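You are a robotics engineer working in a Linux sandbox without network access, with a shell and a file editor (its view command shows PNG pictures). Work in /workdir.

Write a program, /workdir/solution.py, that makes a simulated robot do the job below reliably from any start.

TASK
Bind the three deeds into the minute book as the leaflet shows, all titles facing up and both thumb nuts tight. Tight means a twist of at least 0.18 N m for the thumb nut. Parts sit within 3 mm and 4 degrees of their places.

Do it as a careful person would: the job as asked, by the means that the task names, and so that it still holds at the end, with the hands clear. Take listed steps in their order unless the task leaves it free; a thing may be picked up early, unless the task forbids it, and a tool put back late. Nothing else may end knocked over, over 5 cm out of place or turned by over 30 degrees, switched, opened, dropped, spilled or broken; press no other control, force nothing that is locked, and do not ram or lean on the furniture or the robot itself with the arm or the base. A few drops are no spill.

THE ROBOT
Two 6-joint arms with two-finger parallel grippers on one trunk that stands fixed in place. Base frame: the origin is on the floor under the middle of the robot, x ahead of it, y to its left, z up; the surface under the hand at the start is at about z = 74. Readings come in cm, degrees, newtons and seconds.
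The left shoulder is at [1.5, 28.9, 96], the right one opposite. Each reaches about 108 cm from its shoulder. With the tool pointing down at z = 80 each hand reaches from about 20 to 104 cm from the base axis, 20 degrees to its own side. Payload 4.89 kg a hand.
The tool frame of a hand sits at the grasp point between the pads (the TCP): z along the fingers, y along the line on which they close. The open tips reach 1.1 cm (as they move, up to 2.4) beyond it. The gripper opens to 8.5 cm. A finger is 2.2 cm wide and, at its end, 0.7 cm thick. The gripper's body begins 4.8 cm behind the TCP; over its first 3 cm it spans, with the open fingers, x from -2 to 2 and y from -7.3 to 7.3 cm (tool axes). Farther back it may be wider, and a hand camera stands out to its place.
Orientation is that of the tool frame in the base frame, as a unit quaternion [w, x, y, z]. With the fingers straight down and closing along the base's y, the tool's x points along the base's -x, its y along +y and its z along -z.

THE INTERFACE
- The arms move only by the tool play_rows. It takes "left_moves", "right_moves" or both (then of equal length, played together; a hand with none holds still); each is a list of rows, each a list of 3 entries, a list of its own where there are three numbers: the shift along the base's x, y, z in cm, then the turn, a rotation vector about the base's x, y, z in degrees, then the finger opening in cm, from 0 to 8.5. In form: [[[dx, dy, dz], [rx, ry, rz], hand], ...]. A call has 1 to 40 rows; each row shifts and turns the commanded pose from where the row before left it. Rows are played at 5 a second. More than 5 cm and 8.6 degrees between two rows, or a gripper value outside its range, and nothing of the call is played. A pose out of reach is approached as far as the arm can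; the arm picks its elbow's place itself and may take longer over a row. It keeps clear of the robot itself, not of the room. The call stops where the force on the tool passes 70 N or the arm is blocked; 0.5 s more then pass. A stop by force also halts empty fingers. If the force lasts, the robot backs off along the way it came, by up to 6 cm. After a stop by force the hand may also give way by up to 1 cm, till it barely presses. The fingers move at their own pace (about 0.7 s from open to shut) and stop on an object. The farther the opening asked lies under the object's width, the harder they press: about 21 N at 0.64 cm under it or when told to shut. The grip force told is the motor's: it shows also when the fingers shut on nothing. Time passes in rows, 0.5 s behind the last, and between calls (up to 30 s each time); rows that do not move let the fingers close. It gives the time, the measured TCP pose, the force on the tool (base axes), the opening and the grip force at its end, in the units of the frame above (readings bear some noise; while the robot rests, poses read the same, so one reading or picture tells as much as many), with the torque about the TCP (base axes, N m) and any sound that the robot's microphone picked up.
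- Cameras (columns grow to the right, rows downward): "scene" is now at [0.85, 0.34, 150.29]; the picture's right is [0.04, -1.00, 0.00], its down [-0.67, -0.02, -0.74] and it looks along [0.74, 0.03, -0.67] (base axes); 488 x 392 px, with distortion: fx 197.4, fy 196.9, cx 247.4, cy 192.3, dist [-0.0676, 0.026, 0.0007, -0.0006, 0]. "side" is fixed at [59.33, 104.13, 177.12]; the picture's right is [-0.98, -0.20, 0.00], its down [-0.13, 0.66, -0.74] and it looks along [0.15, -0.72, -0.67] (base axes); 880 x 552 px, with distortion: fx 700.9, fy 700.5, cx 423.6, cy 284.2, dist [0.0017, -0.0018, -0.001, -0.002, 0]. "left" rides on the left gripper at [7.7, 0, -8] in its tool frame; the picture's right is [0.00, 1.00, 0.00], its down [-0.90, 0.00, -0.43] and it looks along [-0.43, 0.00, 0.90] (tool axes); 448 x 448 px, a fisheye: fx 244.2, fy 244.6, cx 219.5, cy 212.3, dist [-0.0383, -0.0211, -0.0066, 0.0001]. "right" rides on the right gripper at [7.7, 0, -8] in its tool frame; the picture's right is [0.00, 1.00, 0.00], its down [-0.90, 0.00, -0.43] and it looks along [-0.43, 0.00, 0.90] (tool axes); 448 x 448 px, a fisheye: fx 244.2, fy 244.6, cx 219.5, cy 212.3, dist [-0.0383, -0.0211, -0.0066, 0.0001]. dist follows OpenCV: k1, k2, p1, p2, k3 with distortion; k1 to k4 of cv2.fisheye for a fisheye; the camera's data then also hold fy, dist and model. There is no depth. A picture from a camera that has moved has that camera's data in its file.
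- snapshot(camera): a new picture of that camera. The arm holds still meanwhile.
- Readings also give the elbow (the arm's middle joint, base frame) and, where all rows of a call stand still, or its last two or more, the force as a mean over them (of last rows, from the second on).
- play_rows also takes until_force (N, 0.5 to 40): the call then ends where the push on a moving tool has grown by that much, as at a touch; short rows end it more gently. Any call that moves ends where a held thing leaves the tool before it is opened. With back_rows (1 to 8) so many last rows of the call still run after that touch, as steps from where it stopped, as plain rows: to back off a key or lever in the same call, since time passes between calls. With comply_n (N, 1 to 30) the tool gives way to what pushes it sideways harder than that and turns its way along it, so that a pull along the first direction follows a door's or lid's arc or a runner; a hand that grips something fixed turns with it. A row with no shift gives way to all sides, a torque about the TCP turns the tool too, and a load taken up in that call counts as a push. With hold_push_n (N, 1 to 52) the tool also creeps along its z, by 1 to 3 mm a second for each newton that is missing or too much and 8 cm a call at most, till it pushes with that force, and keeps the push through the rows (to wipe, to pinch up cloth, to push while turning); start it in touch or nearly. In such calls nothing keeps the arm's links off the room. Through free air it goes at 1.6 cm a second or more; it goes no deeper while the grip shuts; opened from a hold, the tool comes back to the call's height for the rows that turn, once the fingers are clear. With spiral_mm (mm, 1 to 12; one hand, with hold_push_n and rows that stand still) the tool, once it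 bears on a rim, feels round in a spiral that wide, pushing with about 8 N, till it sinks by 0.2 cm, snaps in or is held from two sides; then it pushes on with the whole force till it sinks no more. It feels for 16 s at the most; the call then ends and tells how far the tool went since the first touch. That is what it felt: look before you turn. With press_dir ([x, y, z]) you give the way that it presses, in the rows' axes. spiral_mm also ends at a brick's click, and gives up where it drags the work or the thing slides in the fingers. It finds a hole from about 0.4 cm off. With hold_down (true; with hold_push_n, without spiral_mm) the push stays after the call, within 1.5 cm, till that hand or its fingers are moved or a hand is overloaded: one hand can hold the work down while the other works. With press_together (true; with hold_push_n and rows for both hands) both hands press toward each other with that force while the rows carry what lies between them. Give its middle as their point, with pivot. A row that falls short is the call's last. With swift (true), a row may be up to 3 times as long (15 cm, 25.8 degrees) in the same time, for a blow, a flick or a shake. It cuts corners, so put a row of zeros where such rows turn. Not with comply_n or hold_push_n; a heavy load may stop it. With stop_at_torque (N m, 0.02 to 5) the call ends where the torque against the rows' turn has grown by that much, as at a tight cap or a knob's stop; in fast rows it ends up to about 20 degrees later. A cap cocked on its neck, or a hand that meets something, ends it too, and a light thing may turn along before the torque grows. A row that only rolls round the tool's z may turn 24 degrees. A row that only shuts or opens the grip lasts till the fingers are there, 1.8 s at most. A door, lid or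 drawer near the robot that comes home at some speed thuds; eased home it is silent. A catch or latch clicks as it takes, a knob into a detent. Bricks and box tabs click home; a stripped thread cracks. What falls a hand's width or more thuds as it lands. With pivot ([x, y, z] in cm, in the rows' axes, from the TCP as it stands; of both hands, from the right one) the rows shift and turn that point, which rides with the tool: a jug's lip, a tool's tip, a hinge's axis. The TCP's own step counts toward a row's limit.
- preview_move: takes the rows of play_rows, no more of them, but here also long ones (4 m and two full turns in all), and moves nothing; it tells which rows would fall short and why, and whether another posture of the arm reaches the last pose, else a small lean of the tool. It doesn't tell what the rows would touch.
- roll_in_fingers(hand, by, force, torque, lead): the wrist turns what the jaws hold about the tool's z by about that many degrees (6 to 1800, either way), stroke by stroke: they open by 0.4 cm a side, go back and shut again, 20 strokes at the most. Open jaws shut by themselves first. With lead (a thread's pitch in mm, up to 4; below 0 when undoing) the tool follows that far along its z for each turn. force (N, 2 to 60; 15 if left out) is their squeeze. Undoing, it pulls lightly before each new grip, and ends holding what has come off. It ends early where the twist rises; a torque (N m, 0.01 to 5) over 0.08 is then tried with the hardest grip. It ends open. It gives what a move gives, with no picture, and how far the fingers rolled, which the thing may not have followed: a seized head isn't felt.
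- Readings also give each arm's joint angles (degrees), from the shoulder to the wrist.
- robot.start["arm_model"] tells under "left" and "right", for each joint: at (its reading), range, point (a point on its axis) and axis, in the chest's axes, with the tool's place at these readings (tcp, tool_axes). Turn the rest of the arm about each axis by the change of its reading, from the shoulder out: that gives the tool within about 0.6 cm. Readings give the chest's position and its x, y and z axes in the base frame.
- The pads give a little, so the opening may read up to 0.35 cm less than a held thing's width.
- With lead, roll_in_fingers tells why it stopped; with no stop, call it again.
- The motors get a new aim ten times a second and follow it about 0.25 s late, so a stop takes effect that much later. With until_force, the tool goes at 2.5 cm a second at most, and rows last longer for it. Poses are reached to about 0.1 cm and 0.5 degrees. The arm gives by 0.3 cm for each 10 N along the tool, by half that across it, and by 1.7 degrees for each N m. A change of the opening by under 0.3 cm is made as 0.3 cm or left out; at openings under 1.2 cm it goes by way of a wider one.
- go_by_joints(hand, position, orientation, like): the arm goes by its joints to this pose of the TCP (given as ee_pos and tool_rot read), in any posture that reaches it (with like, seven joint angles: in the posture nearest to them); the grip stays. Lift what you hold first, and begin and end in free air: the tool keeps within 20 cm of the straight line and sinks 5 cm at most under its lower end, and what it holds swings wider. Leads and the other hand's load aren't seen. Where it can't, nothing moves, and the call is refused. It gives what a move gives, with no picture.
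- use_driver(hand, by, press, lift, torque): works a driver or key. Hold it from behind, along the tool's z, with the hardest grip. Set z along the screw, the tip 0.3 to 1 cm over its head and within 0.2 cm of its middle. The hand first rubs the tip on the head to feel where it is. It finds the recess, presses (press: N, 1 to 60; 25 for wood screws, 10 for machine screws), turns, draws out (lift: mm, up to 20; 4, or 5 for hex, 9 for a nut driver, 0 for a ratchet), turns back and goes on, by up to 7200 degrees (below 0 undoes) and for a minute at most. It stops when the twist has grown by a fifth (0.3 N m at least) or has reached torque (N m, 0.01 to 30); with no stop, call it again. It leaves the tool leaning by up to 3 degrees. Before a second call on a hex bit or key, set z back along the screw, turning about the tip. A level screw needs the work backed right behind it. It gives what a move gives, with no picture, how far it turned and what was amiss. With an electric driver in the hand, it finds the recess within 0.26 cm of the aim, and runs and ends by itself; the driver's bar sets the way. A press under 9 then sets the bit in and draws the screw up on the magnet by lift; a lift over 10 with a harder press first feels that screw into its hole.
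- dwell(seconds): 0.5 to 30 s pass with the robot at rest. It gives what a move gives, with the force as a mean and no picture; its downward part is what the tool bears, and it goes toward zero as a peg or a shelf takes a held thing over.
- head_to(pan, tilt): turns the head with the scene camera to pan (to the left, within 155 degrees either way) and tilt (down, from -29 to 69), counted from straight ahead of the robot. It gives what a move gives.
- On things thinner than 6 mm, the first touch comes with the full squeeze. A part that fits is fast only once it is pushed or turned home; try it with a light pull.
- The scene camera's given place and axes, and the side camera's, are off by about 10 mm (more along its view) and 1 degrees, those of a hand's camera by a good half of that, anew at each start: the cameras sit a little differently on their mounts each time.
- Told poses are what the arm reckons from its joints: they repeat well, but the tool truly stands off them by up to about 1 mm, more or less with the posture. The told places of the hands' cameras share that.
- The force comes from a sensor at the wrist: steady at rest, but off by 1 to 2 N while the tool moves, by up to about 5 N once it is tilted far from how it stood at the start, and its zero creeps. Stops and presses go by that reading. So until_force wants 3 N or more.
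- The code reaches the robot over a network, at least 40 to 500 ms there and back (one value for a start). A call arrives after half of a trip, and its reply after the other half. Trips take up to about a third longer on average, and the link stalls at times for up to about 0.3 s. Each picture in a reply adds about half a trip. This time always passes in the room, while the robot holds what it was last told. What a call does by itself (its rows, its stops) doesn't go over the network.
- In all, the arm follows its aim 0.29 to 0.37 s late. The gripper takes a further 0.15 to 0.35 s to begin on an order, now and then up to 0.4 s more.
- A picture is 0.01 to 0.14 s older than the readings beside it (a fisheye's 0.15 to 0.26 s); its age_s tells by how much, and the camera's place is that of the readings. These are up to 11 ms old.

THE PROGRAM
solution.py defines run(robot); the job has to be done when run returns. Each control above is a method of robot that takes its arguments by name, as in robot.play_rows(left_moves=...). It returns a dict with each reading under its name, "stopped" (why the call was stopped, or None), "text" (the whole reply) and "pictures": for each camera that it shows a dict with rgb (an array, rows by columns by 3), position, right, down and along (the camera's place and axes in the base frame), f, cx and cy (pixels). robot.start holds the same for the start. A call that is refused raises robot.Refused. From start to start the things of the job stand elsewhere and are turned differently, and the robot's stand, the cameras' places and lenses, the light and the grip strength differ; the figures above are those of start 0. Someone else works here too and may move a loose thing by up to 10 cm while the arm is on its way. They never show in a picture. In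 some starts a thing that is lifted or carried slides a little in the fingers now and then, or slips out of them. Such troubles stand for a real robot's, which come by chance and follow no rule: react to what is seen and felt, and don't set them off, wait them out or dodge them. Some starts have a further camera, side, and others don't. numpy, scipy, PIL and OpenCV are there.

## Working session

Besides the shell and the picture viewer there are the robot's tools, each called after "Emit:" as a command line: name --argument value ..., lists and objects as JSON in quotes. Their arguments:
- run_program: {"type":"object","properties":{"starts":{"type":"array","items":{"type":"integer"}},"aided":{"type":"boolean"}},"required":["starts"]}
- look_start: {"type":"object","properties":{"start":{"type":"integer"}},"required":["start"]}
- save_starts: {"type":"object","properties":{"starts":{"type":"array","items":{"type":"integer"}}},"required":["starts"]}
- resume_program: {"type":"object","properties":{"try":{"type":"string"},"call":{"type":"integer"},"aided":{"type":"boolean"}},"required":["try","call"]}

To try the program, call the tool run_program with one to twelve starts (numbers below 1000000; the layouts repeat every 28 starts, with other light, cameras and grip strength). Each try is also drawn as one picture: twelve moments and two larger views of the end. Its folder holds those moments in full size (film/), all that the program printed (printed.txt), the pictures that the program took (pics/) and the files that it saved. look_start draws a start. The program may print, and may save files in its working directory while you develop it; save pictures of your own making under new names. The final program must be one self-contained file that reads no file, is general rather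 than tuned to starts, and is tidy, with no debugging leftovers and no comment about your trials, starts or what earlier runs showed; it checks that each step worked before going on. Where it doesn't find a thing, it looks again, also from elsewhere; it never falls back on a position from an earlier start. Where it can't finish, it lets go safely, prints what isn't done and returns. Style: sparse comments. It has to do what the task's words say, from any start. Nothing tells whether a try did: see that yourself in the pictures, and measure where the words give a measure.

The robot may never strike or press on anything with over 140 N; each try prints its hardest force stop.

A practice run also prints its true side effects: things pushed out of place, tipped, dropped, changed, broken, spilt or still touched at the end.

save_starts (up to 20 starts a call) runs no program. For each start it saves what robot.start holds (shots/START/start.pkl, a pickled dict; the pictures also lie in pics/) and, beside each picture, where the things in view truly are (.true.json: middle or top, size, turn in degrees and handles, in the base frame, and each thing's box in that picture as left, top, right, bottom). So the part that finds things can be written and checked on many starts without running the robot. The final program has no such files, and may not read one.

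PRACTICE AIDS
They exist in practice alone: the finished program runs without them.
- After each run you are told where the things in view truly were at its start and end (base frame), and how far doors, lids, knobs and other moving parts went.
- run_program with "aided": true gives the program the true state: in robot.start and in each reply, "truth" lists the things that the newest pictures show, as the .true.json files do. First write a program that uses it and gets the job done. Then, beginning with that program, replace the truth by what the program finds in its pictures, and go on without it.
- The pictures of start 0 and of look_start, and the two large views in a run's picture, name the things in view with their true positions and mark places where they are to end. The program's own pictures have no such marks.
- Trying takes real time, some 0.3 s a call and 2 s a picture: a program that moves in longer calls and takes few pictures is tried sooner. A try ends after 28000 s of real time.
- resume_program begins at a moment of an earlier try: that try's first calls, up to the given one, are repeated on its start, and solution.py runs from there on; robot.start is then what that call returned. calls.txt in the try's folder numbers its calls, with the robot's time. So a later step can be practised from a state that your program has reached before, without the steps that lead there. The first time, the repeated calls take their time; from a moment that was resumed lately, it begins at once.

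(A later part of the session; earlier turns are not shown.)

View /workdir/w/a.png

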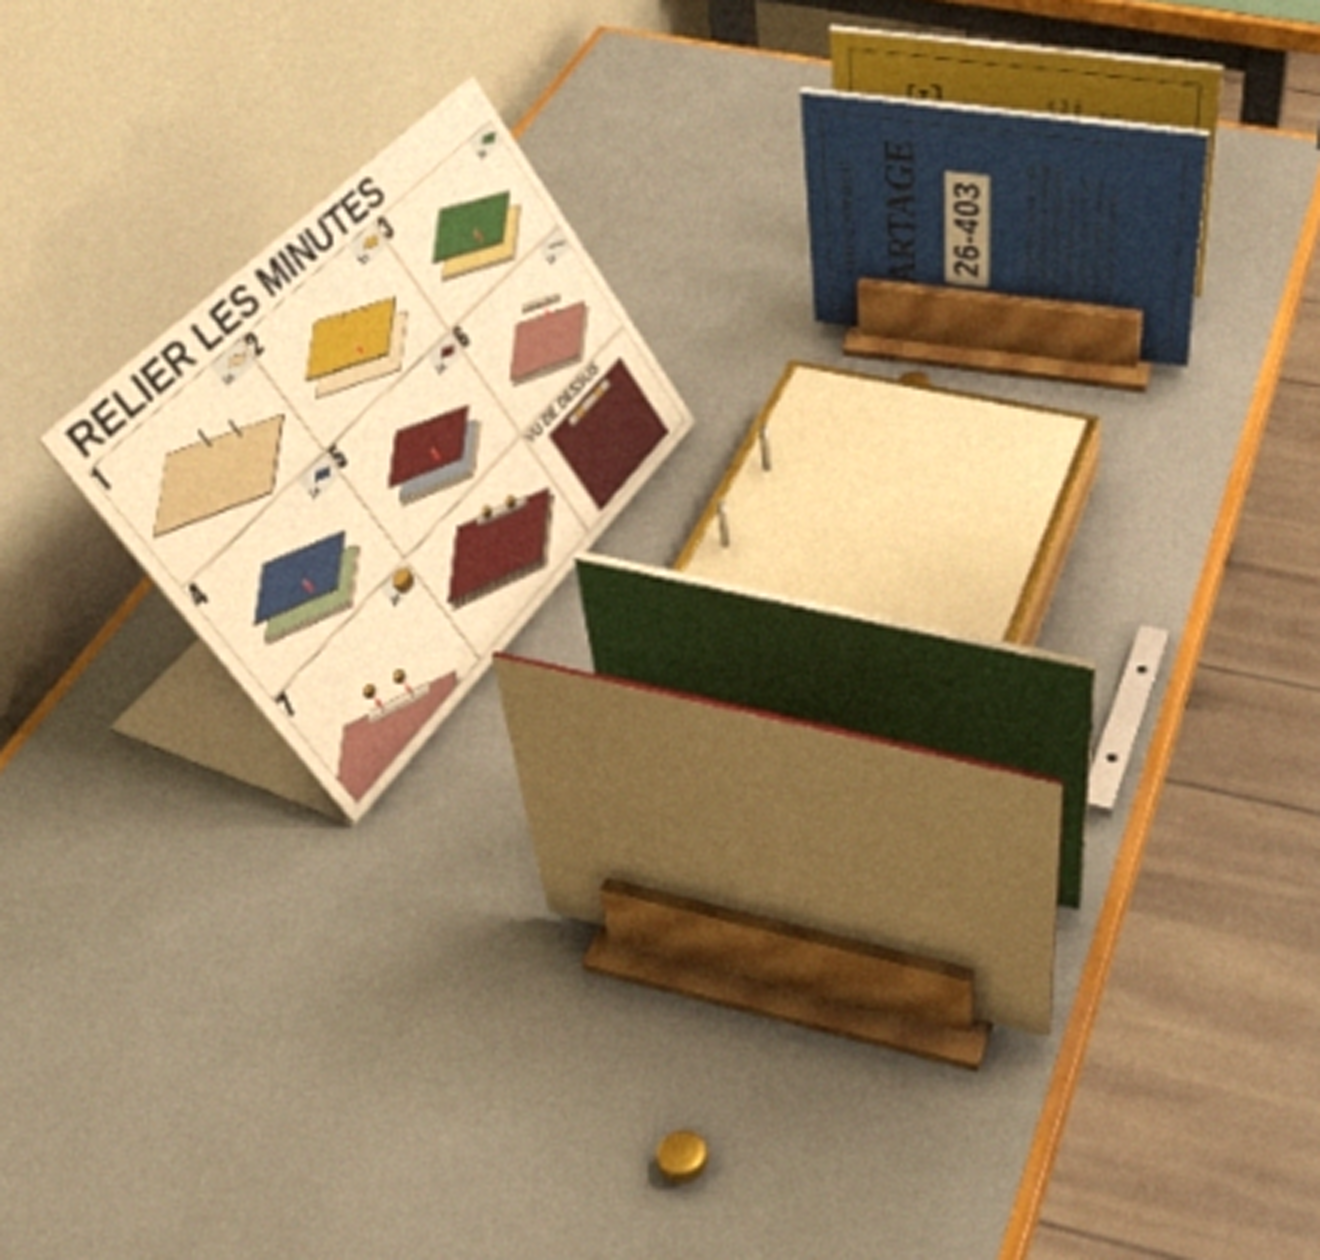

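View /workdir/w/m0.png

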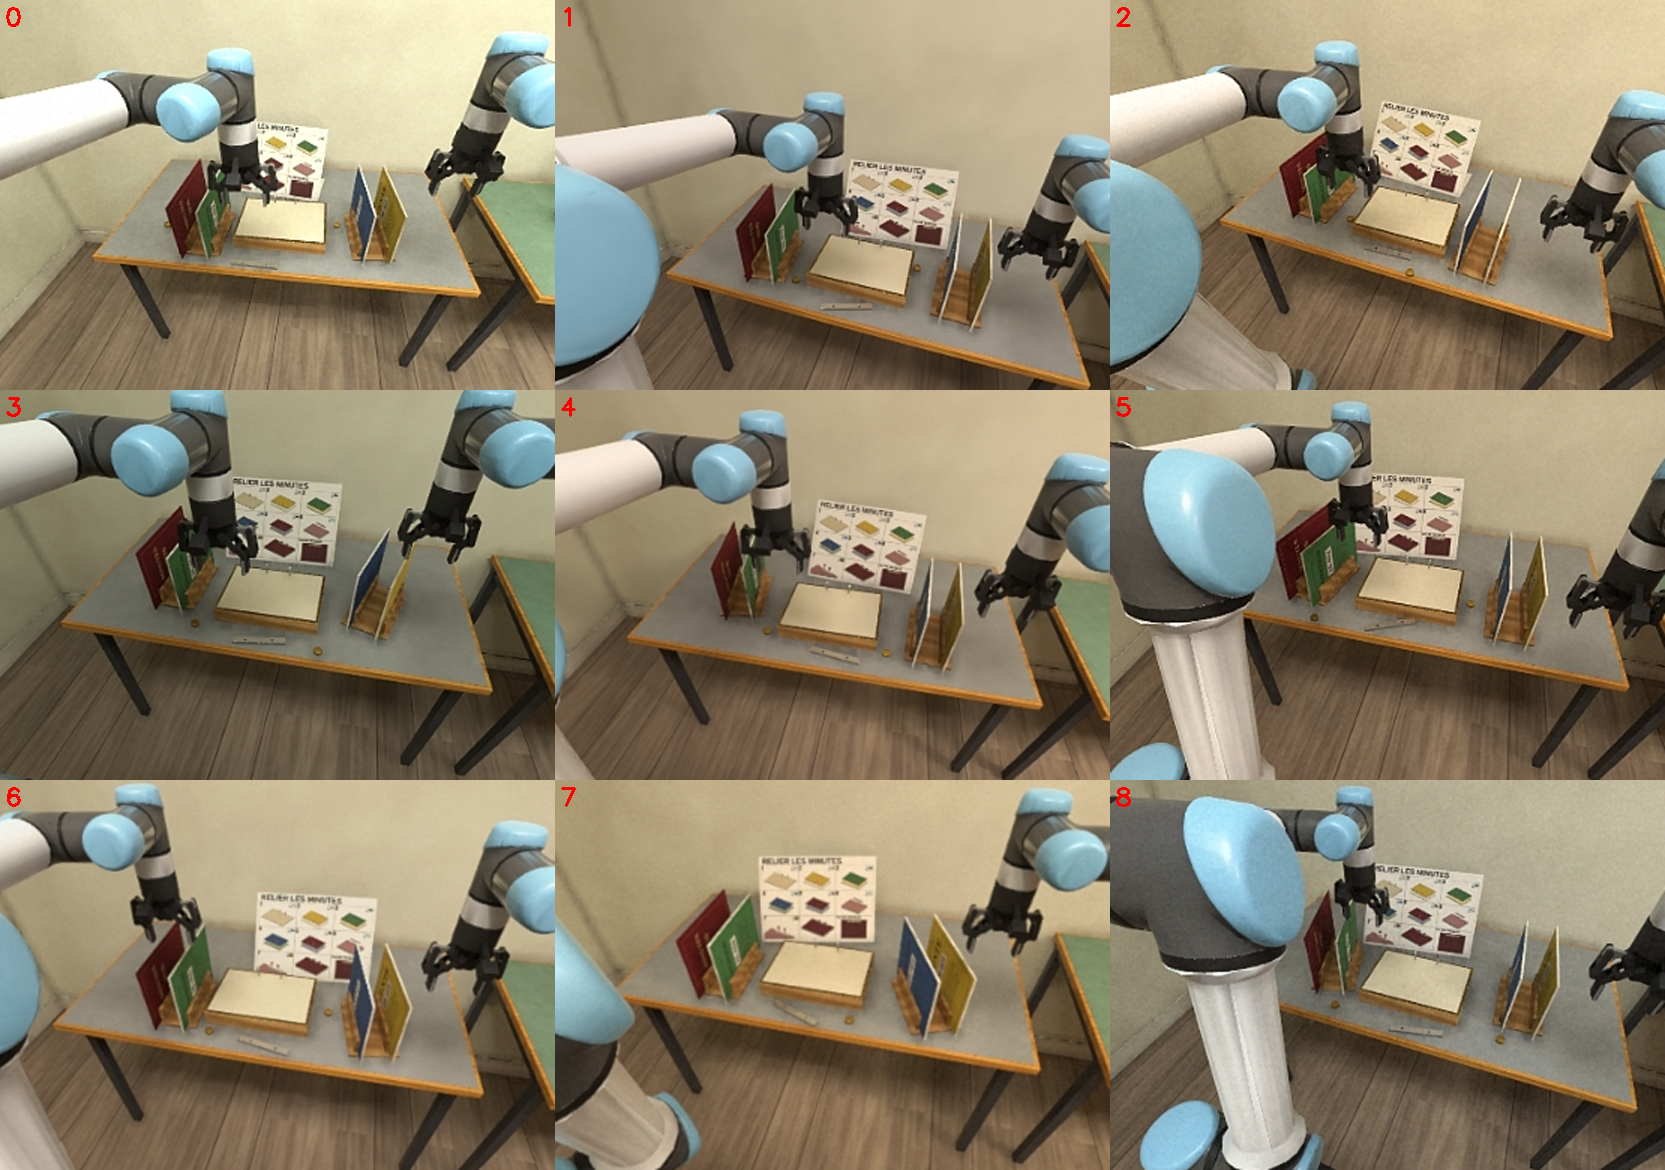

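View /workdir/w/m1.png

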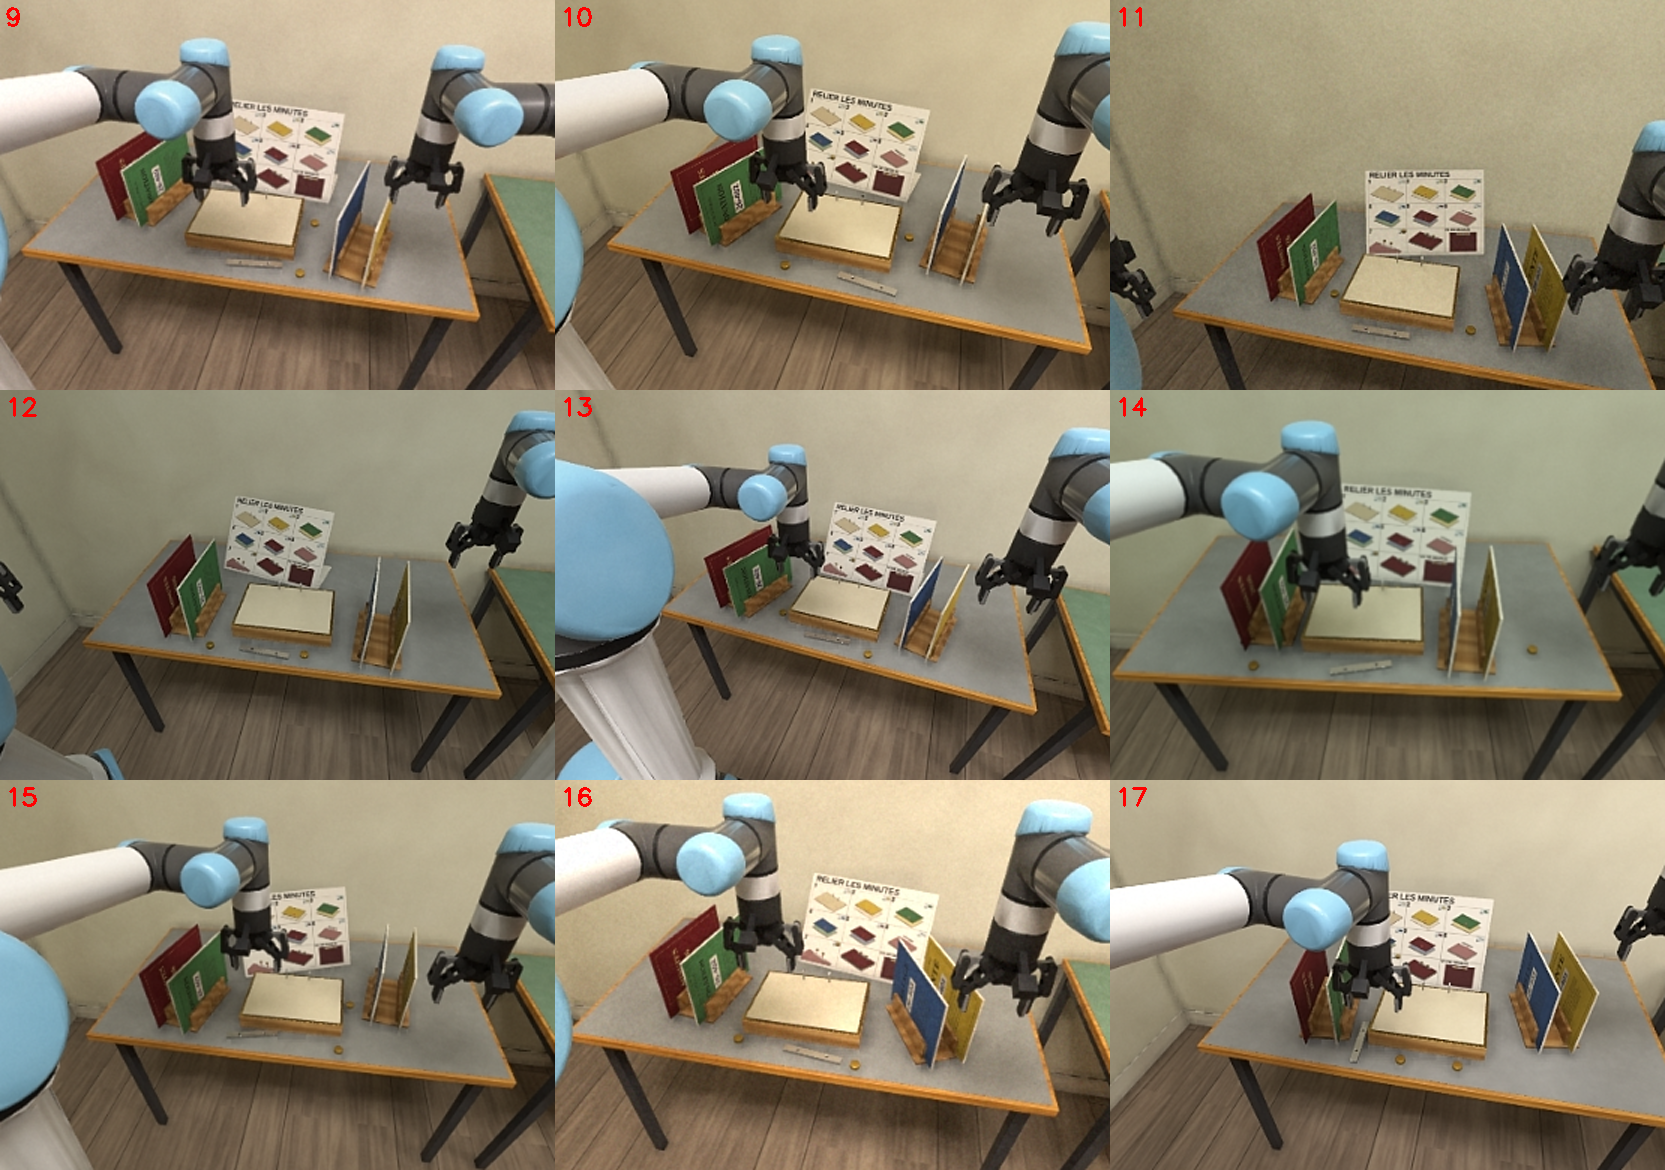

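View /workdir/w/m2.png

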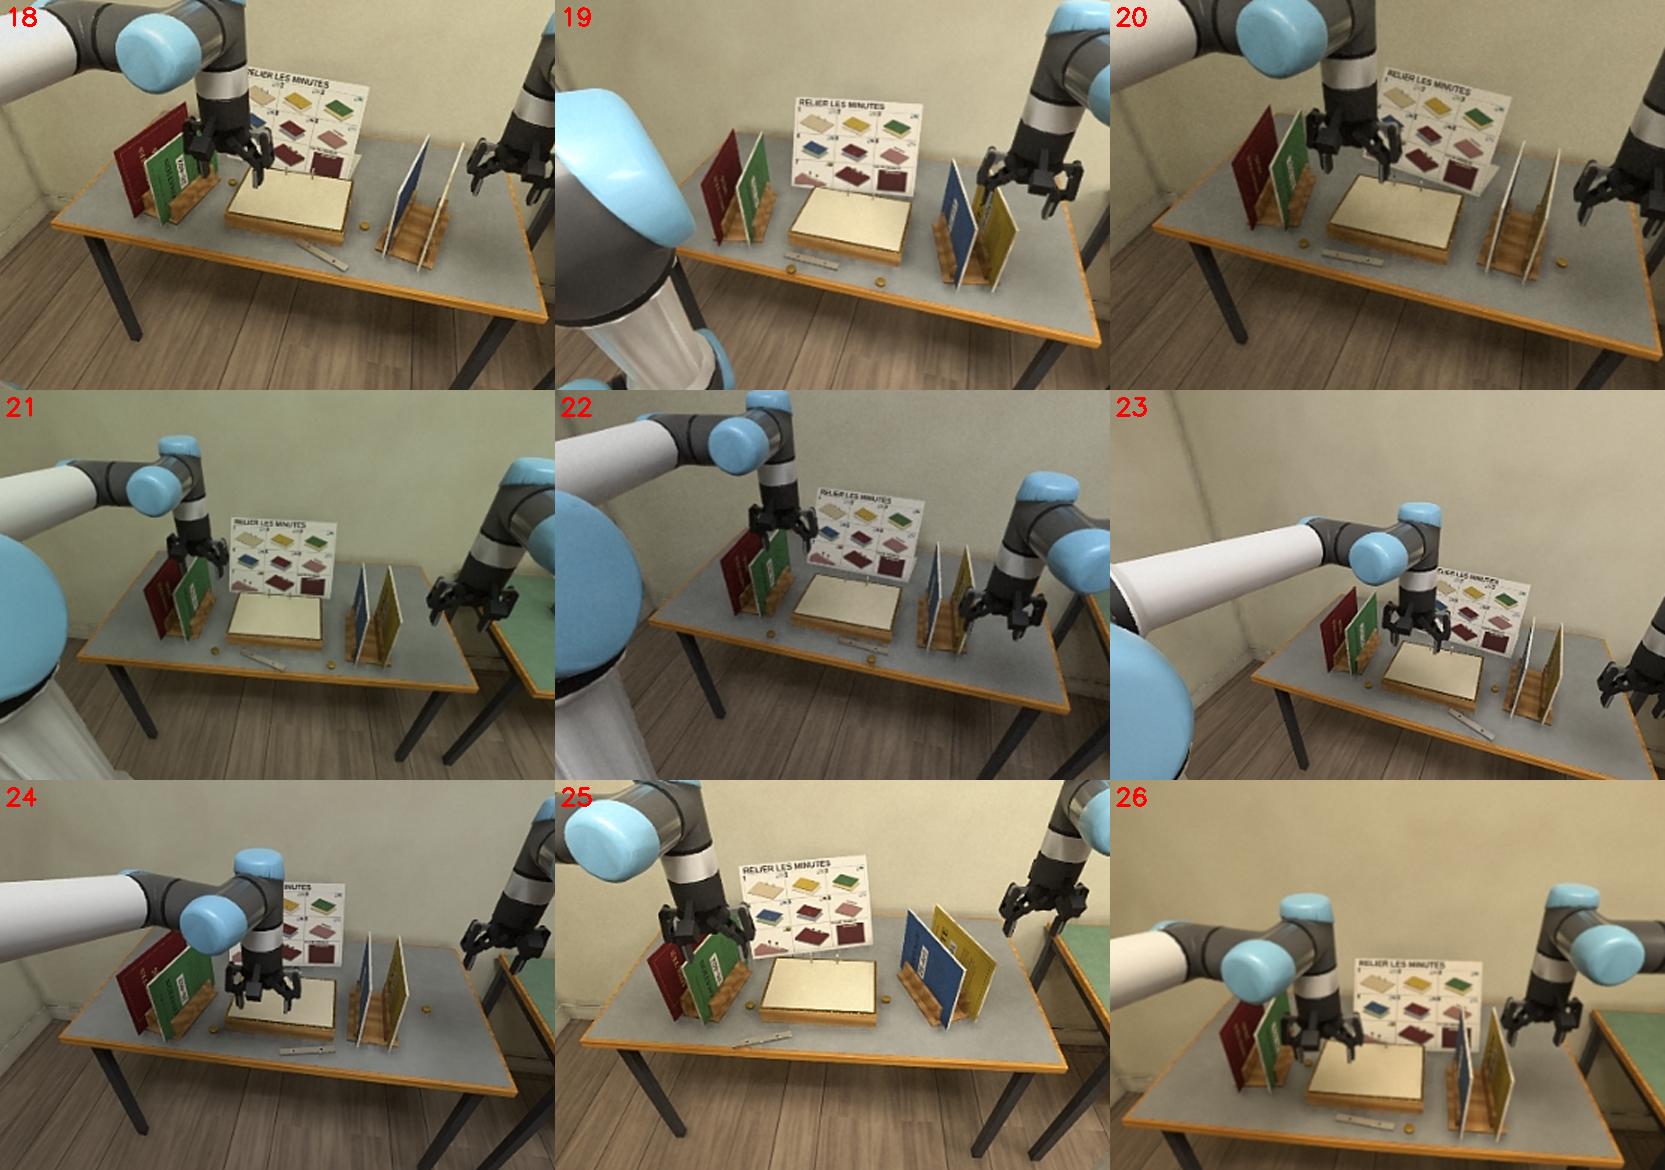

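```bash
cd /workdir; mkdir -p dev; cat > dev/kin.py <<'EOF'
import pickle, numpy as np
from scipy.spatial.transform import Rotation as Rot
from scipy.optimize import least_squares
D=pickle.load(open('/workdir/shots/0/start.pkl','rb'))
CH=np.array([0,0,96.])
def fk(h,q,links=False):
    m=D['arm_model'][h]
    R=np.eye(3);t=np.zeros(3);pts=[]
    for i in range(7):
        p=np.array(m['point'][i]);a=np.array(m['axis'][i])
        pts.append(R@p+t+CH)
        if not a.any(): continue
        r=Rot.from_rotvec(a/np.linalg.norm(a)*np.radians(q[i]-m['at'][i])).as_matrix()
        t=R@(p-r@p)+t;R=R@r
    P=R@np.array(m['tcp'])+t+CH;T=R@np.array(m['tool_axes']).T
    return (P,T,pts) if links else (P,T)
def ik(h,P,T,q0):
    def f(q):
        p,t=fk(h,q);return np.r_[p-P,30*Rot.from_matrix(t@T.T).as_rotvec()]
    r=least_squares(f,np.array(q0,float))
    return r.x,np.linalg.norm(r.fun)
def frame(z,y):
    z=np.array(z,float);z/=np.linalg.norm(z);y=np.array(y,float);y-=z*(y@z);y/=np.linalg.norm(y)
    return np.c_[np.cross(y,z),y,z]
def path(h,q,poses,n=10,show=True):
    P,T=fk(h,q)
    for P1,T1 in poses:
        rv=Rot.from_matrix(T1@T.T).as_rotvec()
        worst=0
        for k in range(1,n+1):
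            q,e=ik(h,P+(np.array(P1)-P)*k/n,Rot.from_rotvec(rv*k/n).as_matrix()@T,q);worst=max(worst,e)
        P,T=np.array(P1,float),T1
        pts=fk(h,q,True)[2]
        if show: print(np.round(P,0),np.round(q,0),'err %.2f'%worst,'elbow',np.round(pts[3],0),'w1',np.round(pts[4],0),'w2',np.round(pts[5],0))
    return q
if __name__=='__main__':
    DN=frame([0,0,-1],[0,1,0])
    for h,y0,s in(('right',-32,1),('left',36,-1)):
        for yb in (4,30):
            print(h,yb)
            q=D['arm_model'][h]['at']
            path(h,q,[([83,y0,95],DN),([83,y0,105],DN),([92,y0,105],DN),([70,yb,105],frame([1,0,0],[0,0,s])),([70,yb,81],frame([1,0,-.05],[0,0,s])),([80,yb,81],frame([1,0,-.05],[0,0,s])),([64,yb,81],frame([1,0,-.05],[0,0,s]))])
EOF
python3 dev/kin.py
cat > dev/lib0.py <<'EOF'
import numpy as np, cv2, pickle
from scipy.spatial.transform import Rotation as Rot
def frame(z,y):
    z=np.array(z,float);z/=np.linalg.norm(z);y=np.array(y,float);y=y-z*(y@z);y/=np.linalg.norm(y)
    return np.c_[np.cross(y,z),y,z]
def rot(v): return Rot.from_rotvec(np.array(v,float),degrees=True).as_matrix()
DN=frame([0,0,-1],[0,1,0])
class Bot:
    def __init__(s,robot):
        s.r=robot;s.last=robot.start;s.truth={};s.take(robot.start)
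        s.gap={h:min(8.5,robot.start[h+'_finger_gap']) for h in('left','right')}
        for h in s.gap:
            if robot.start[h+'_grip_force']>5: s.gap[h]=0
        s.n=0
    def take(s,r):
        if 'left_ee_pos' in r: s.last=r
        for t in r.get('truth',[]) or []:
            s.truth.setdefault(t['name'],[]).append(t)
        return r
    def pose(s,h):
        q=s.last[h+'_tool_rot']
        return np.array(s.last[h+'_ee_pos']),Rot.from_quat([*q[1:],q[0]]).as_matrix()
    def rows(s,h,way,gap,step=4,turn=7):
        P,T=s.pose(h);out=[]
        for P1,T1 in way:
            P1=np.array(P1,float);rv=Rot.from_matrix(T1@T.T).as_rotvec(degrees=True)
            n=max(1,int(np.ceil(max(np.linalg.norm(P1-P)/step,np.linalg.norm(rv)/turn))))
            out+=[[((P1-P)/n).tolist(),(rv/n).tolist(),gap]]*n
            P,T=P1,T1
        return out
    def go(s,h,*way,gap=None,step=4,turn=7,**kw):
        if gap is not None: s.gap[h]=gap
        rows=s.rows(h,way,s.gap[h],step,turn)
        for i in range(0,len(rows),40):
            r=s.take(s.r.play_rows(**{h+'_moves':rows[i:i+40]},**kw))
            if r['stopped']: break
        s.rep(h,r)
        return r
    def rep(s,h,r):
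        P,T=s.pose(h)
        print('t=%.1f'%r['time'],h,P,'z',T[:,2].round(3),'F',r[h+'_contact_force'],'M',r[h+'_torque'],'gap',r[h+'_finger_gap'],r[h+'_grip_force'],r['stopped'],list(r['pictures']))
    def grip(s,h,gap):
        s.gap[h]=gap
        r=s.take(s.r.play_rows(**{h+'_moves':[[[0,0,0],[0,0,0],gap]]*2}));s.rep(h,r);return r
    def snap(s,c,name):
        r=s.take(s.r.snapshot(camera=c));p=r['pictures'][c]
        pickle.dump({'pic':p,'last':{k:v for k,v in s.last.items() if k!='pictures'},'truth':r.get('truth')},open(name+'.pkl','wb'))
        cv2.imwrite(name+'.png',p['rgb'][:,:,::-1])
        return r
EOF
cat > dev/e1.py <<'EOF'
def run(robot):
    b=Bot(robot)
    print(robot.start['truth'])
    print([a for a in dir(robot) if not a.startswith('_')])
    r=b.go('left',([86,4,108],DN));print(r['text']);print(r.keys())
    r=b.snap('left','a1');print(r['text']);print(r.keys())
    T=rot([0,-35,0])@DN
    b.go('left',([92,4,100],T));b.snap('left','a2')
    b.go('left',([86,4,108],DN),([95,3.2,88],DN));b.snap('left','a3')
    b.go('left',([95,3.2,95],DN),([67.6,12.8,90],DN),([67.6,12.8,79],DN));b.snap('left','a4')
    b.go('left',([67.6,12.8,105],DN),([86.3,48.9,105],DN),([86.3,48.9,102],DN));b.snap('left','a5')
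    b.go('left',([70,25,110],DN))
    b.go('right',([83.1,-32.5,105],rot([0,0,1])@DN),gap=4);b.snap('right','b1')
    b.go('right',([83.1,-32.5,94.8],rot([0,0,1])@DN),step=2);b.snap('right','b2')
    b.grip('right',0);b.snap('right','b3')
    b.go('right',([83.1,-32.5,104],rot([0,0,1])@DN),([83.1,-32.5,120],DN),step=2);b.snap('right','b4');b.snap('side','b5')
    H=frame([1,0,0],[0,0,1])
    b.go('right',([72,-10,108],H),([75,0,95],H),step=2,turn=4);b.snap('right','b6');b.snap('side','b7');b.snap('scene','b8')
    print(robot.dwell(seconds=1)['text'])
    b.go('left',([88,2,112],rot([0,0,-45])@DN));b.snap('left','b9')
    b.go('left',([94,0,100],rot([0,0,-45])@DN));b.snap('left','b10');b.snap('side','b11')
    for k,v in b.truth.items(): print(k,v[-1])
EOF
cat dev/lib0.py dev/e1.py > solution.py
```

```text
right 4
[ 83. -32.  95.] [ -3.  42.   0.  61. 103.  90.  -3.] err 0.00 elbow [ 34. -43. 128.] w1 [ 72. -44. 119.] w2 [ 73. -32. 119.]
[ 83. -32. 105.] [-3. 40.  0. 49. 89. 90. -3.] err 0.00 elbow [ 33. -43. 129.] w1 [ 72. -44. 129.] w2 [ 73. -32. 129.]
[ 92. -32. 105.] [-2. 66.  0.  0. 67. 90. -2.] err 0.60 elbow [ 45. -43. 113.] w1 [ 81. -44. 129.] w2 [ 81. -32. 129.]
[ 70.   4. 105.] [ 36.  50.   0.  87. 227. 126.  90.] err 0.00 elbow [ 32. -22. 123.] w1 [53. -6. 95.] w2 [46.  4. 95.]
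[70.  4. 81.] [ 36.  75.   0.  78. 240. 126.  92.] err 0.00 elbow [ 39. -17. 107.] w1 [53. -7. 72.] w2 [45.  4. 72.]
[80.  4. 81.] [ 31.  80.   0.  62. 229. 121.  92.] err 0.00 elbow [ 41. -20. 103.] w1 [62. -7. 72.] w2 [55.  4. 72.]
[64.  4. 81.] [ 40.  73.   0.  86. 245. 130.  92.] err 0.00 elbow [ 37. -15. 109.] w1 [48. -6. 72.] w2 [39.  4. 72.]
right 30
[ 83. -32.  95.] [ -3.  42.   0.  61. 103.  90.  -3.] err 0.00 elbow [ 34. -43. 128.] w1 [ 72. -44. 119.] w2 [ 73. -32. 119.]
[ 83. -32. 105.] [-3. 40.  0. 49. 89. 90. -3.] err 0.00 elbow [ 33. -43. 129.] w1 [ 72. -44. 129.] w2 [ 73. -32. 129.]
[ 92. -32. 105.] [-2. 66.  0.  0. 67. 90. -2.] err 0.60 elbow [ 45. -43. 113.] w1 [ 81. -44. 129.] w2 [ 81. -32. 129.]
[ 70.  30. 105.] [ 52.  85.   0.  13. 187. 142.  90.] err 0.00 elbow [ 32.  -8. 100.] w1 [56. 22. 95.] w2 [46. 30. 95.]
[70. 30. 81.] [ 51. 106.   0.   0. 189. 140.  95.] err 1.53 elbow [ 31. -10.  84.] w1 [55. 20. 73.] w2 [45. 28. 73.]
[80. 30. 81.] [ 45. 105.   0.   0. 185. 130.  97.] err 5.58 elbow [ 35. -12.  85.] w1 [61. 14. 75.] w2 [52. 23. 75.]
[64. 30. 81.] [ 55. 100.  -0.  14. 199. 145.  94.] err 4.86 elbow [29. -7. 88.] w1 [50. 22. 72.] w2 [39. 29. 72.]
left 4
[83. 36. 95.] [ -6.  41.   0.  62. 103.  90.  -6.] err 0.00 elbow [ 34.  44. 128.] w1 [ 72.  48. 119.] w2 [ 73.  35. 119.]
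[ 83.  36. 105.] [-6. 39.  0. 50. 90. 90. -6.] err 0.00 elbow [ 33.  44. 129.] w1 [ 72.  48. 129.] w2 [ 73.  35. 129.]
[ 92.  36. 105.] [-5. 66.  0. -0. 67. 90. -5.] err 0.35 elbow [ 45.  45. 113.] w1 [ 81.  48. 129.] w2 [ 82.  35. 129.]
[ 70.   4. 105.] [ 30. 138.   0. -99. 129. 120.  90.] err 0.00 elbow [31. 27. 65.] w1 [52. 15. 95.] w2 [46.  4. 95.]
[70.  4. 81.] [ 30. 157.   0. -90. 154. 120.  92.] err 0.00 elbow [20. 33. 57.] w1 [52. 15. 72.] w2 [45.  4. 72.]
[80.  4. 81.] [ 25. 147.   0. -74. 159. 115.  91.] err 0.00 elbow [27. 32. 60.] w1 [61. 16. 72.] w2 [55.  4. 72.]
[64.  4. 81.] [ 33. 162.   0. -97. 151. 123.  92.] err 0.00 elbow [17. 34. 56.] w1 [46. 15. 72.] w2 [39.  4. 72.]
left 30
[83. 36. 95.] [ -6.  41.   0.  62. 103.  90.  -6.] err 0.00 elbow [ 34.  44. 128.] w1 [ 72.  48. 119.] w2 [ 73.  35. 119.]
[ 83.  36. 105.] [-6. 39.  0. 50. 90. 90. -6.] err 0.00 elbow [ 33.  44. 129.] w1 [ 72.  48. 129.] w2 [ 73.  35. 129.]
[ 92.  36. 105.] [-5. 66.  0. -0. 67. 90. -5.] err 0.35 elbow [ 45.  45. 113.] w1 [ 81.  48. 129.] w2 [ 82.  35. 129.]
[ 70.  30. 105.] [  -2.  149.    0. -123.  116.   88.   90.] err 0.00 elbow [28. 42. 60.] w1 [45. 43. 95.] w2 [46. 30. 95.]
[70. 30. 81.] [  -2.  174.    0. -112.  149.   88.   90.] err 0.00 elbow [10. 41. 54.] w1 [45. 43. 72.] w2 [45. 30. 72.]
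[80. 30. 81.] [ -2. 162.   0. -97. 152.  88.  90.] err 0.00 elbow [19. 42. 56.] w1 [55. 43. 72.] w2 [55. 30. 72.]
[64. 30. 81.] [  -2.  182.    0. -121.  149.   88.   90.] err 0.00 elbow [ 4. 41. 54.] w1 [39. 43. 72.] w2 [39. 30. 72.]
```

Emit:
run_program --starts '[0]' --aided true

```text
start 0: the program ran to its end; ended at 39 s after 30 calls; force stops 0; side effects: mb yellow is still touched; picture: runs/003_start0/film.png
truly, at the start (base frame, cm): yellow punched deed middle [83.1, -32.5, 85.5], turned 1.0 degrees; green punched deed middle [82.8, 27.3, 85.5], turned 175.0 degrees; blue punched deed middle [83.0, -23.5, 85.5], turned 1.0 degrees; red book cover middle [83.6, 36.3, 86.0], turned 175.0 degrees; clamp bar middle [67.6, 12.8, 74.5], turned -95.0 degrees; thumb nut middle [86.3, 48.9, 74.8], turned -99.0 degrees; thumb nut middle [88.4, -16.8, 74.8], turned 90.0 degrees; back board middle [86.4, 4.0, 81.2], turned -95.0 degrees
truly, at the end (base frame, cm): yellow punched deed middle [84.2, 0.2, 95.0], turned -90.0 degrees; green punched deed middle [82.8, 27.3, 85.5], turned 175.0 degrees; blue punched deed middle [83.0, -23.5, 85.5], turned 1.0 degrees; red book cover middle [83.6, 36.3, 86.0], turned 175.0 degrees; clamp bar middle [67.6, 12.8, 74.5], turned -95.0 degrees; thumb nut middle [86.3, 48.9, 74.8], turned -99.0 degrees; thumb nut middle [88.4, -16.8, 74.8], turned 90.0 degrees; back board middle [86.4, 4.0, 81.2], turned -95.0 degrees; deed holder middle [83.1, -28.0, 77.0], turned -89.0 degrees; deed holder middle [83.2, 31.8, 77.0], turned -95.0 degrees; leaflet middle [117.7, 8.3, 87.3], turned -103.0 degrees
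[74.76  0.14 94.87] z [1.    0.002 0.006] F [-1.3, -1.5, -3.6] M [0.03, 0.1, 0.36] gap 0.6 21.0 None []
time: 35.8
left_ee_pos: [69.97, 25.06, 109.97]
left_tool_rot: [-0.001, -0.001, 1.0, 0.002]
left_contact_force: [-0.1, -0.3, 0.4]
left_mean force: [-0.04, -0.15, 0.51]
left_torque: [0.04, -0.02, 0.0]
left_finger_gap: 8.52
left_grip_force: 0.0
left_joint angles: [3.2, 21.6, 0.0, 70.3, 91.9, 90.2, 3.3]
left_elbow: [21.58, 40.4, 135.49]
right_ee_pos: [74.77, 0.12, 94.89]
right_tool_rot: [0.5, 0.499, 0.499, 0.501]
right_contact_force: [-1.4, -1.6, -3.8]
right_mean force: [-1.37, -1.63, -3.52]
right_torque: [0.03, 0.07, 0.37]
right_finger_gap: 0.6
right_grip_force: 20.9
right_joint angles: [30.7, 60.8, 0.0, 83.7, 234.8, 120.7, 89.8]
right_elbow: [37.49, -22.4, 116.69]
chest position: [0.03, -0.01, 95.99]
chest axes: [[1.0, 0.0, -0.0001], [0.0, 1.0, 0.0], [0.0001, 0.0, 1.0]]
head pan, tilt: [2.1, 42.2]
t=37.9 left [ 82.06   9.49 111.2 ] z [ 0.003  0.003 -1.   ] F [-0.5, 0.6, 0.2] M [-0.09, -0.07, 0.01] gap 8.52 0.0 None []
t=39.0 left [ 82.47   9.12 110.63] z [ 0.011 -0.007 -1.   ] F [0.0, 0.1, -0.2] M [-0.03, 0.0, -0.01] gap 8.52 0.0 None []
yellow punched deed {'name': 'yellow punched deed', 'centre': [84.2, 0.2, 95.0], 'size': [29.7, 21.0, 0.6], 'yaw': -90.0, 'tilt': 0, 'foot_top_z': [94.6, 95.3]}
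green punched deed {'name': 'green punched deed', 'centre': [82.8, 27.3, 85.5], 'size': [29.7, 21.0, 0.6], 'yaw': 175.0, 'tilt': 90, 'foot_top_z': [75.0, 96.0]}
blue punched deed {'name': 'blue punched deed', 'centre': [83.0, -23.5, 85.5], 'size': [29.7, 21.0, 0.6], 'yaw': 1.0, 'tilt': 90, 'foot_top_z': [75.0, 96.0]}
red book cover {'name': 'red book cover', 'centre': [83.6, 36.3, 86.0], 'size': [30.7, 22.0, 0.4], 'yaw': 175.0, 'tilt': 90, 'foot_top_z': [75.0, 97.0]}
clamp bar {'name': 'clamp bar', 'centre': [67.6, 12.8, 74.5], 'size': [16.0, 2.0, 1.0], 'yaw': -95.0, 'tilt': 0, 'foot_top_z': [74.0, 75.0]}
thumb nut {'name': 'thumb nut', 'centre': [88.4, -16.8, 74.8], 'size': [2.5, 2.5, 1.6], 'yaw': 90.0, 'tilt': 0, 'foot_top_z': [74.0, 75.6]}
back board {'name': 'back board', 'centre': [86.4, 4.0, 81.2], 'size': [30.7, 22.0, 4.4], 'yaw': -95.0, 'tilt': 0, 'foot_top_z': [79.0, 83.4]}
deed holder {'name': 'deed holder', 'centre': [83.2, 31.8, 77.0], 'size': [15.0, 24.0, 6.0], 'yaw': -95.0, 'tilt': 0, 'foot_top_z': [74.0, 80.0]}
leaflet {'name': 'leaflet', 'centre': [117.7, 8.3, 87.3], 'size': [42.0, 19.3, 26.5], 'yaw': -103.0, 'tilt': 0, 'foot_top_z': [74.0, 100.5]}
```

```bash
cd /workdir; ls -R runs/003_start0 | head -80; head -c 6000 runs/003_start0/printed.txt; cat runs/003_start0/calls.txt
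```

```text
runs/003_start0:
a1.pkl
a1.png
a2.pkl
a2.png
a3.pkl
a3.png
a4.pkl
a4.png
a5.pkl
a5.png
b1.pkl
b1.png
b10.pkl
b10.png
b11.pkl
b11.png
b2.pkl
b2.png
b3.pkl
b3.png
b4.pkl
b4.png
b5.pkl
b5.png
b6.pkl
b6.png
b7.pkl
b7.png
b8.pkl
b8.png
b9.pkl
b9.png
calls.txt
film
film.png
pics
printed.txt
solution.py

runs/003_start0/film:
00_0s.png
01_6s.png
02_6s.png
03_12s.png
04_19s.png
05_25s.png
06_25s.png
07_34s.png
08_34s.png
09_39s.png
10_39s.png
11_39s.png

runs/003_start0/pics:
000_left.json
000_left.png
000_right.json
000_right.png
000_scene.json
000_scene.png
000_side.json
000_side.png
002_left.json
002_left.png
004_left.json
004_left.png
007_left.json
007_left.png
009_left.json
009_left.png
012_left.json
012_left.png
015_right.json
015_right.png
018_right.json
018_right.png
020_right.json
020_right.png
023_right.json
[{'name': 'yellow punched deed', 'centre': [83.1, -32.5, 85.5], 'size': [29.7, 21.0, 0.6], 'yaw': 1.0, 'tilt': 90, 'foot_top_z': [75.0, 96.0]}, {'name': 'green punched deed', 'centre': [82.8, 27.3, 85.5], 'size': [29.7, 21.0, 0.6], 'yaw': 175.0, 'tilt': 90, 'foot_top_z': [75.0, 96.0]}, {'name': 'blue punched deed', 'centre': [83.0, -23.5, 85.5], 'size': [29.7, 21.0, 0.6], 'yaw': 1.0, 'tilt': 90, 'foot_top_z': [75.0, 96.0]}, {'name': 'red book cover', 'centre': [83.6, 36.3, 86.0], 'size': [30.7, 22.0, 0.4], 'yaw': 175.0, 'tilt': 90, 'foot_top_z': [75.0, 97.0]}, {'name': 'clamp bar', 'centre': [67.6, 12.8, 74.5], 'size': [16.0, 2.0, 1.0], 'yaw': -95.0, 'tilt': 0, 'foot_top_z': [74.0, 75.0]}, {'name': 'thumb nut', 'centre': [86.3, 48.9, 74.8], 'size': [2.5, 2.5, 1.6], 'yaw': -99.0, 'tilt': 0, 'foot_top_z': [74.0, 75.6]}, {'name': 'thumb nut', 'centre': [88.4, -16.8, 74.8], 'size': [2.5, 2.5, 1.6], 'yaw': 90.0, 'tilt': 0, 'foot_top_z': [74.0, 75.6]}, {'name':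 'back board', 'centre': [86.4, 4.0, 81.2], 'size': [30.7, 22.0, 4.4], 'yaw': -95.0, 'tilt': 0, 'foot_top_z': [79.0, 83.4]}]
['Refused', 'start']
t=2.2 left [ 81.74   4.96 108.18] z [ 0.004  0.    -1.   ] F [0.0, 0.3, -0.5] M [-0.04, 0.02, 0.01] gap 8.52 0.0 None []
time: 2.2
left_ee_pos: [81.74, 4.96, 108.18]
left_tool_rot: [0.002, 0.0, 1.0, 0.0]
left_contact_force: [0.0, 0.3, -0.5]
left_torque: [-0.04, 0.02, 0.01]
left_finger_gap: 8.52
left_grip_force: 0.0
left_joint angles: [16.9, 63.0, 0.0, 1.3, 64.4, 90.0, 16.9]
left_elbow: [42.02, 30.28, 115.26]
left hand out of reach, approached as far as the arm can: row 7 (row 7: joint 3 at its end (1 is at the shoulder); short by 0.5 cm and 0.0 degrees)
right_ee_pos: [57.13, -35.5, 112.98]
right_tool_rot: [-0.001, 0.0, 1.0, 0.0]
right_contact_force: [0.1, 0.1, 0.4]
right_torque: [-0.04, 0.0, -0.01]
right_finger_gap: 8.52
right_grip_force: 0.0
right_joint angles: [-7.8, 0.8, 0.0, 91.1, 91.8, 90.0, -7.9]
right_elbow: [6.7, -41.4, 138.5]
left joints allow a turn about the tool's z of: [190.0, -150.0]
chest position: [0.04, -0.01, 95.99]
chest axes: [[1.0, -0.0001, -0.0002], [0.0001, 1.0, 0.0], [0.0002, 0.0, 1.0]]
head pan, tilt: [2.1, 42.2]
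dict_keys(['stopped', 'text', 'time', 'left_ee_pos', 'left_tool_rot', 'left_contact_force', 'left_torque', 'left_finger_gap', 'left_grip_force', 'left_joint angles', 'left_elbow', 'left hand out of reach, approached as far as the arm can', 'right_ee_pos', 'right_tool_rot', 'right_contact_force', 'right_torque', 'right_finger_gap', 'right_grip_force', 'right_joint angles', 'right_elbow', "left joints allow a turn about the tool's z of", 'chest position', 'chest axes', 'head pan, tilt', 'truth', 'pictures'])
taken
dict_keys(['stopped', 'text', 'taken', 'truth', 'pictures'])
t=4.4 left [ 91.94   4.02 100.07] z [ 0.572  0.001 -0.82 ] F [0.7, -0.6, -0.1] M [0.04, 0.11, 0.06] gap 8.52 0.0 None []
t=6.1 left [ 87.7    4.12 105.74] z [ 0.181  0.001 -0.983] F [-0.4, -0.2, -0.2] M [0.04, -0.05, 0.02] gap 8.52 0.1 None []
t=7.5 left [ 87.74   4.13 105.36] z [ 0.177 -0.009 -0.984] F [0.1, -0.1, 0.7] M [-0.01, 0.04, 0.0] gap 8.52 0.0 None []
t=12.1 left [ 86.31  48.86 102.03] z [-0.002  0.002 -1.   ] F [-0.4, -0.2, 0.3] M [0.01, -0.05, -0.01] gap 8.52 0.0 None []
t=14.6 left [ 69.97  25.07 109.96] z [-0.     0.006 -1.   ] F [0.6, 0.5, -0.3] M [-0.06, 0.09, -0.01] gap 8.52 0.0 None []
t=16.7 right [ 83.08 -32.42 105.05] z [ 0.002 -0.004 -1.   ] F [-0.6, 0.4, 0.0] M [-0.05, -0.09, 0.02] gap 4.04 0.1 None []
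t=18.8 right [ 83.06 -32.56  94.78] z [ 0.002  0.006 -1.   ] F [-0.3, 1.1, 0.3] M [-0.12, -0.05, 0.02] gap 4.04 0.1 None []
t=20.9 right [ 83.05 -32.56  94.78] z [ 0.002  0.006 -1.   ] F [0.3, 1.2, 0.1] M [-0.11, 0.04, -0.06] gap 0.6 20.3 None []
t=24.6 right [ 83.04 -32.49 119.37] z [ 0.002 -0.002 -1.   ] F [0.6, 0.2, -2.4] M [-0.01, 0.09, -0.01] gap 0.6 20.7 None []
t=33.7 right [74.76  0.14 94.87] z [1.    0.002 0.006] F [-1.3, -1.5, -3.6] M [0.03, 0.1, 0.36] gap 0.6 21.0 None []
time: 35.8
left_ee_pos: [69.97, 25.06, 109.97]
left_tool_rot: [-0.001, -0.001, 1.0, 0.002]
left_contact_force: [-0.1, -0.3, 0.4]
left_mean force: [-0.04, -0.15, 0.51]
left_torque: [0.04, -0.02, 0.0]
left_finger_gap: 8.52
left_grip_force: 0.0
left_joint angles: [3.2, 21.6, 0.0, 70.3, 91.9, 90.2, 3.3]
left_elbow: [21.58, 40.4, 135.49]
right_ee_pos: [74.77, 0.12, 94.89]
right_tool_rot: [0.5, 0.499, 0.499, 0.501]
right_contact_force: [-1.4, -1.6, -3.8]
right_mean force: [-1.37, -1.63, -3.52]
right_torque: [0.03, 0.07, 0.37]
right_finger_gap: 0.6
right_grip_force: 20.9
right_joint angles: [30.7, 60.8, 0.0, 83.7, 234.8, 120.7, 89.8]
right_elbow: [37.49, -22.4, 116.69]
chest position: [0.03, -0.01, 95.99]
chest axes: [[1.0, 0.0, -0.0001], [0.0, 1.0, 0.0], [0.0001, 0.0, 1.0]]
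head pan, tilt: [2.1, 42.2]
t=37.9 left [ 82.06   9.49 111.2 ] z [ 0.003  0.003 -1.   ] F [-0.5, 0.6, 0.2] M [-0.09, -0.07, 0.01] gap 8.52 0.0 None []
t=39.0 left [ 82.47   9.12 110.63] z [ 0.011 -0.007 -1.   ] F [0.0, 0.1, -0.2] M [-0.03, 0.0, -0.01] gap 8.52 0.0 None []
yellow punched deed {'name': 'yellow punched deed', 'centre': [84.2, 0.2, 95.0], 'size': [29.7, 21.0, 0.6], 'yaw': -90.0, 'tilt': 0, 'foot_top_z': [94.6, 95.3]}
green punched deed {'name': 'green punched deed', 'centre': [82.8, 27.3, 85.5], 'size': [29.7, 21.0, 0.6], 'yaw': 175.0, 'tilt': 90, 'foot_top_z': [75.0, 96.0]}
blue punched deed {'name': 'blue punched deed', 'centre': [83.0, -23.5, 85.5], 'size': [29.7, 21.0, 0.6], 'yaw': 1.0, 'tilt': 90, 'foot_top_z': [75.0, 96.0]}
red book cover {'name': 'red book cover', 'centre': [83.6, 36.3, 86.0], 'size': [30.7, 22.0, 0.4], 'yaw': 175.0, 'tilt': 90, 'foot_top_z': [75.0, 97.0]}
clamp bar {'name': 'clamp bar', 'centre': [67.6, 12.8, 74.5], 'size': [16.0, 2.0, 1.0], 'yaw': -95.0, 'tilt': 0, 'foot_top_z': [74.0, 75.0]}
thumb nut {'name': 'thumb nut', 'centre': [88.4, -16.8, 74.8], 'size': [2.5, 2.5, 1.6], 'yaw': 90.0, 'tilt': 0, 'foot_top_z': [74.0, 75.6]}
back board {'name': 'back board', 'centre': [86.4, 4.0, 81.2], 1 2.2 s play_rows
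2 2.4 s snapshot
3 4.4 s play_rows
4 4.5 s snapshot
5 6.1 s play_rows
6 6.3 s snapshot
7 7.5 s play_rows
8 7.6 s snapshot
9 12.1 s play_rows
10 12.2 s snapshot
11 14.6 s play_rows
12 16.7 s play_rows
13 16.8 s snapshot
14 18.8 s play_rows
15 18.9 s snapshot
16 20.9 s play_rows
17 21.1 s snapshot
18 24.6 s play_rows
19 24.7 s snapshot
20 24.9 s snapshot
21 33.7 s play_rows
22 33.8 s snapshot
23 34.0 s snapshot
24 34.2 s snapshot
25 35.8 s dwell
26 37.9 s play_rows
27 38.0 s snapshot
28 39.0 s play_rows
29 39.1 s snapshot
30 39.3 s snapshot
```

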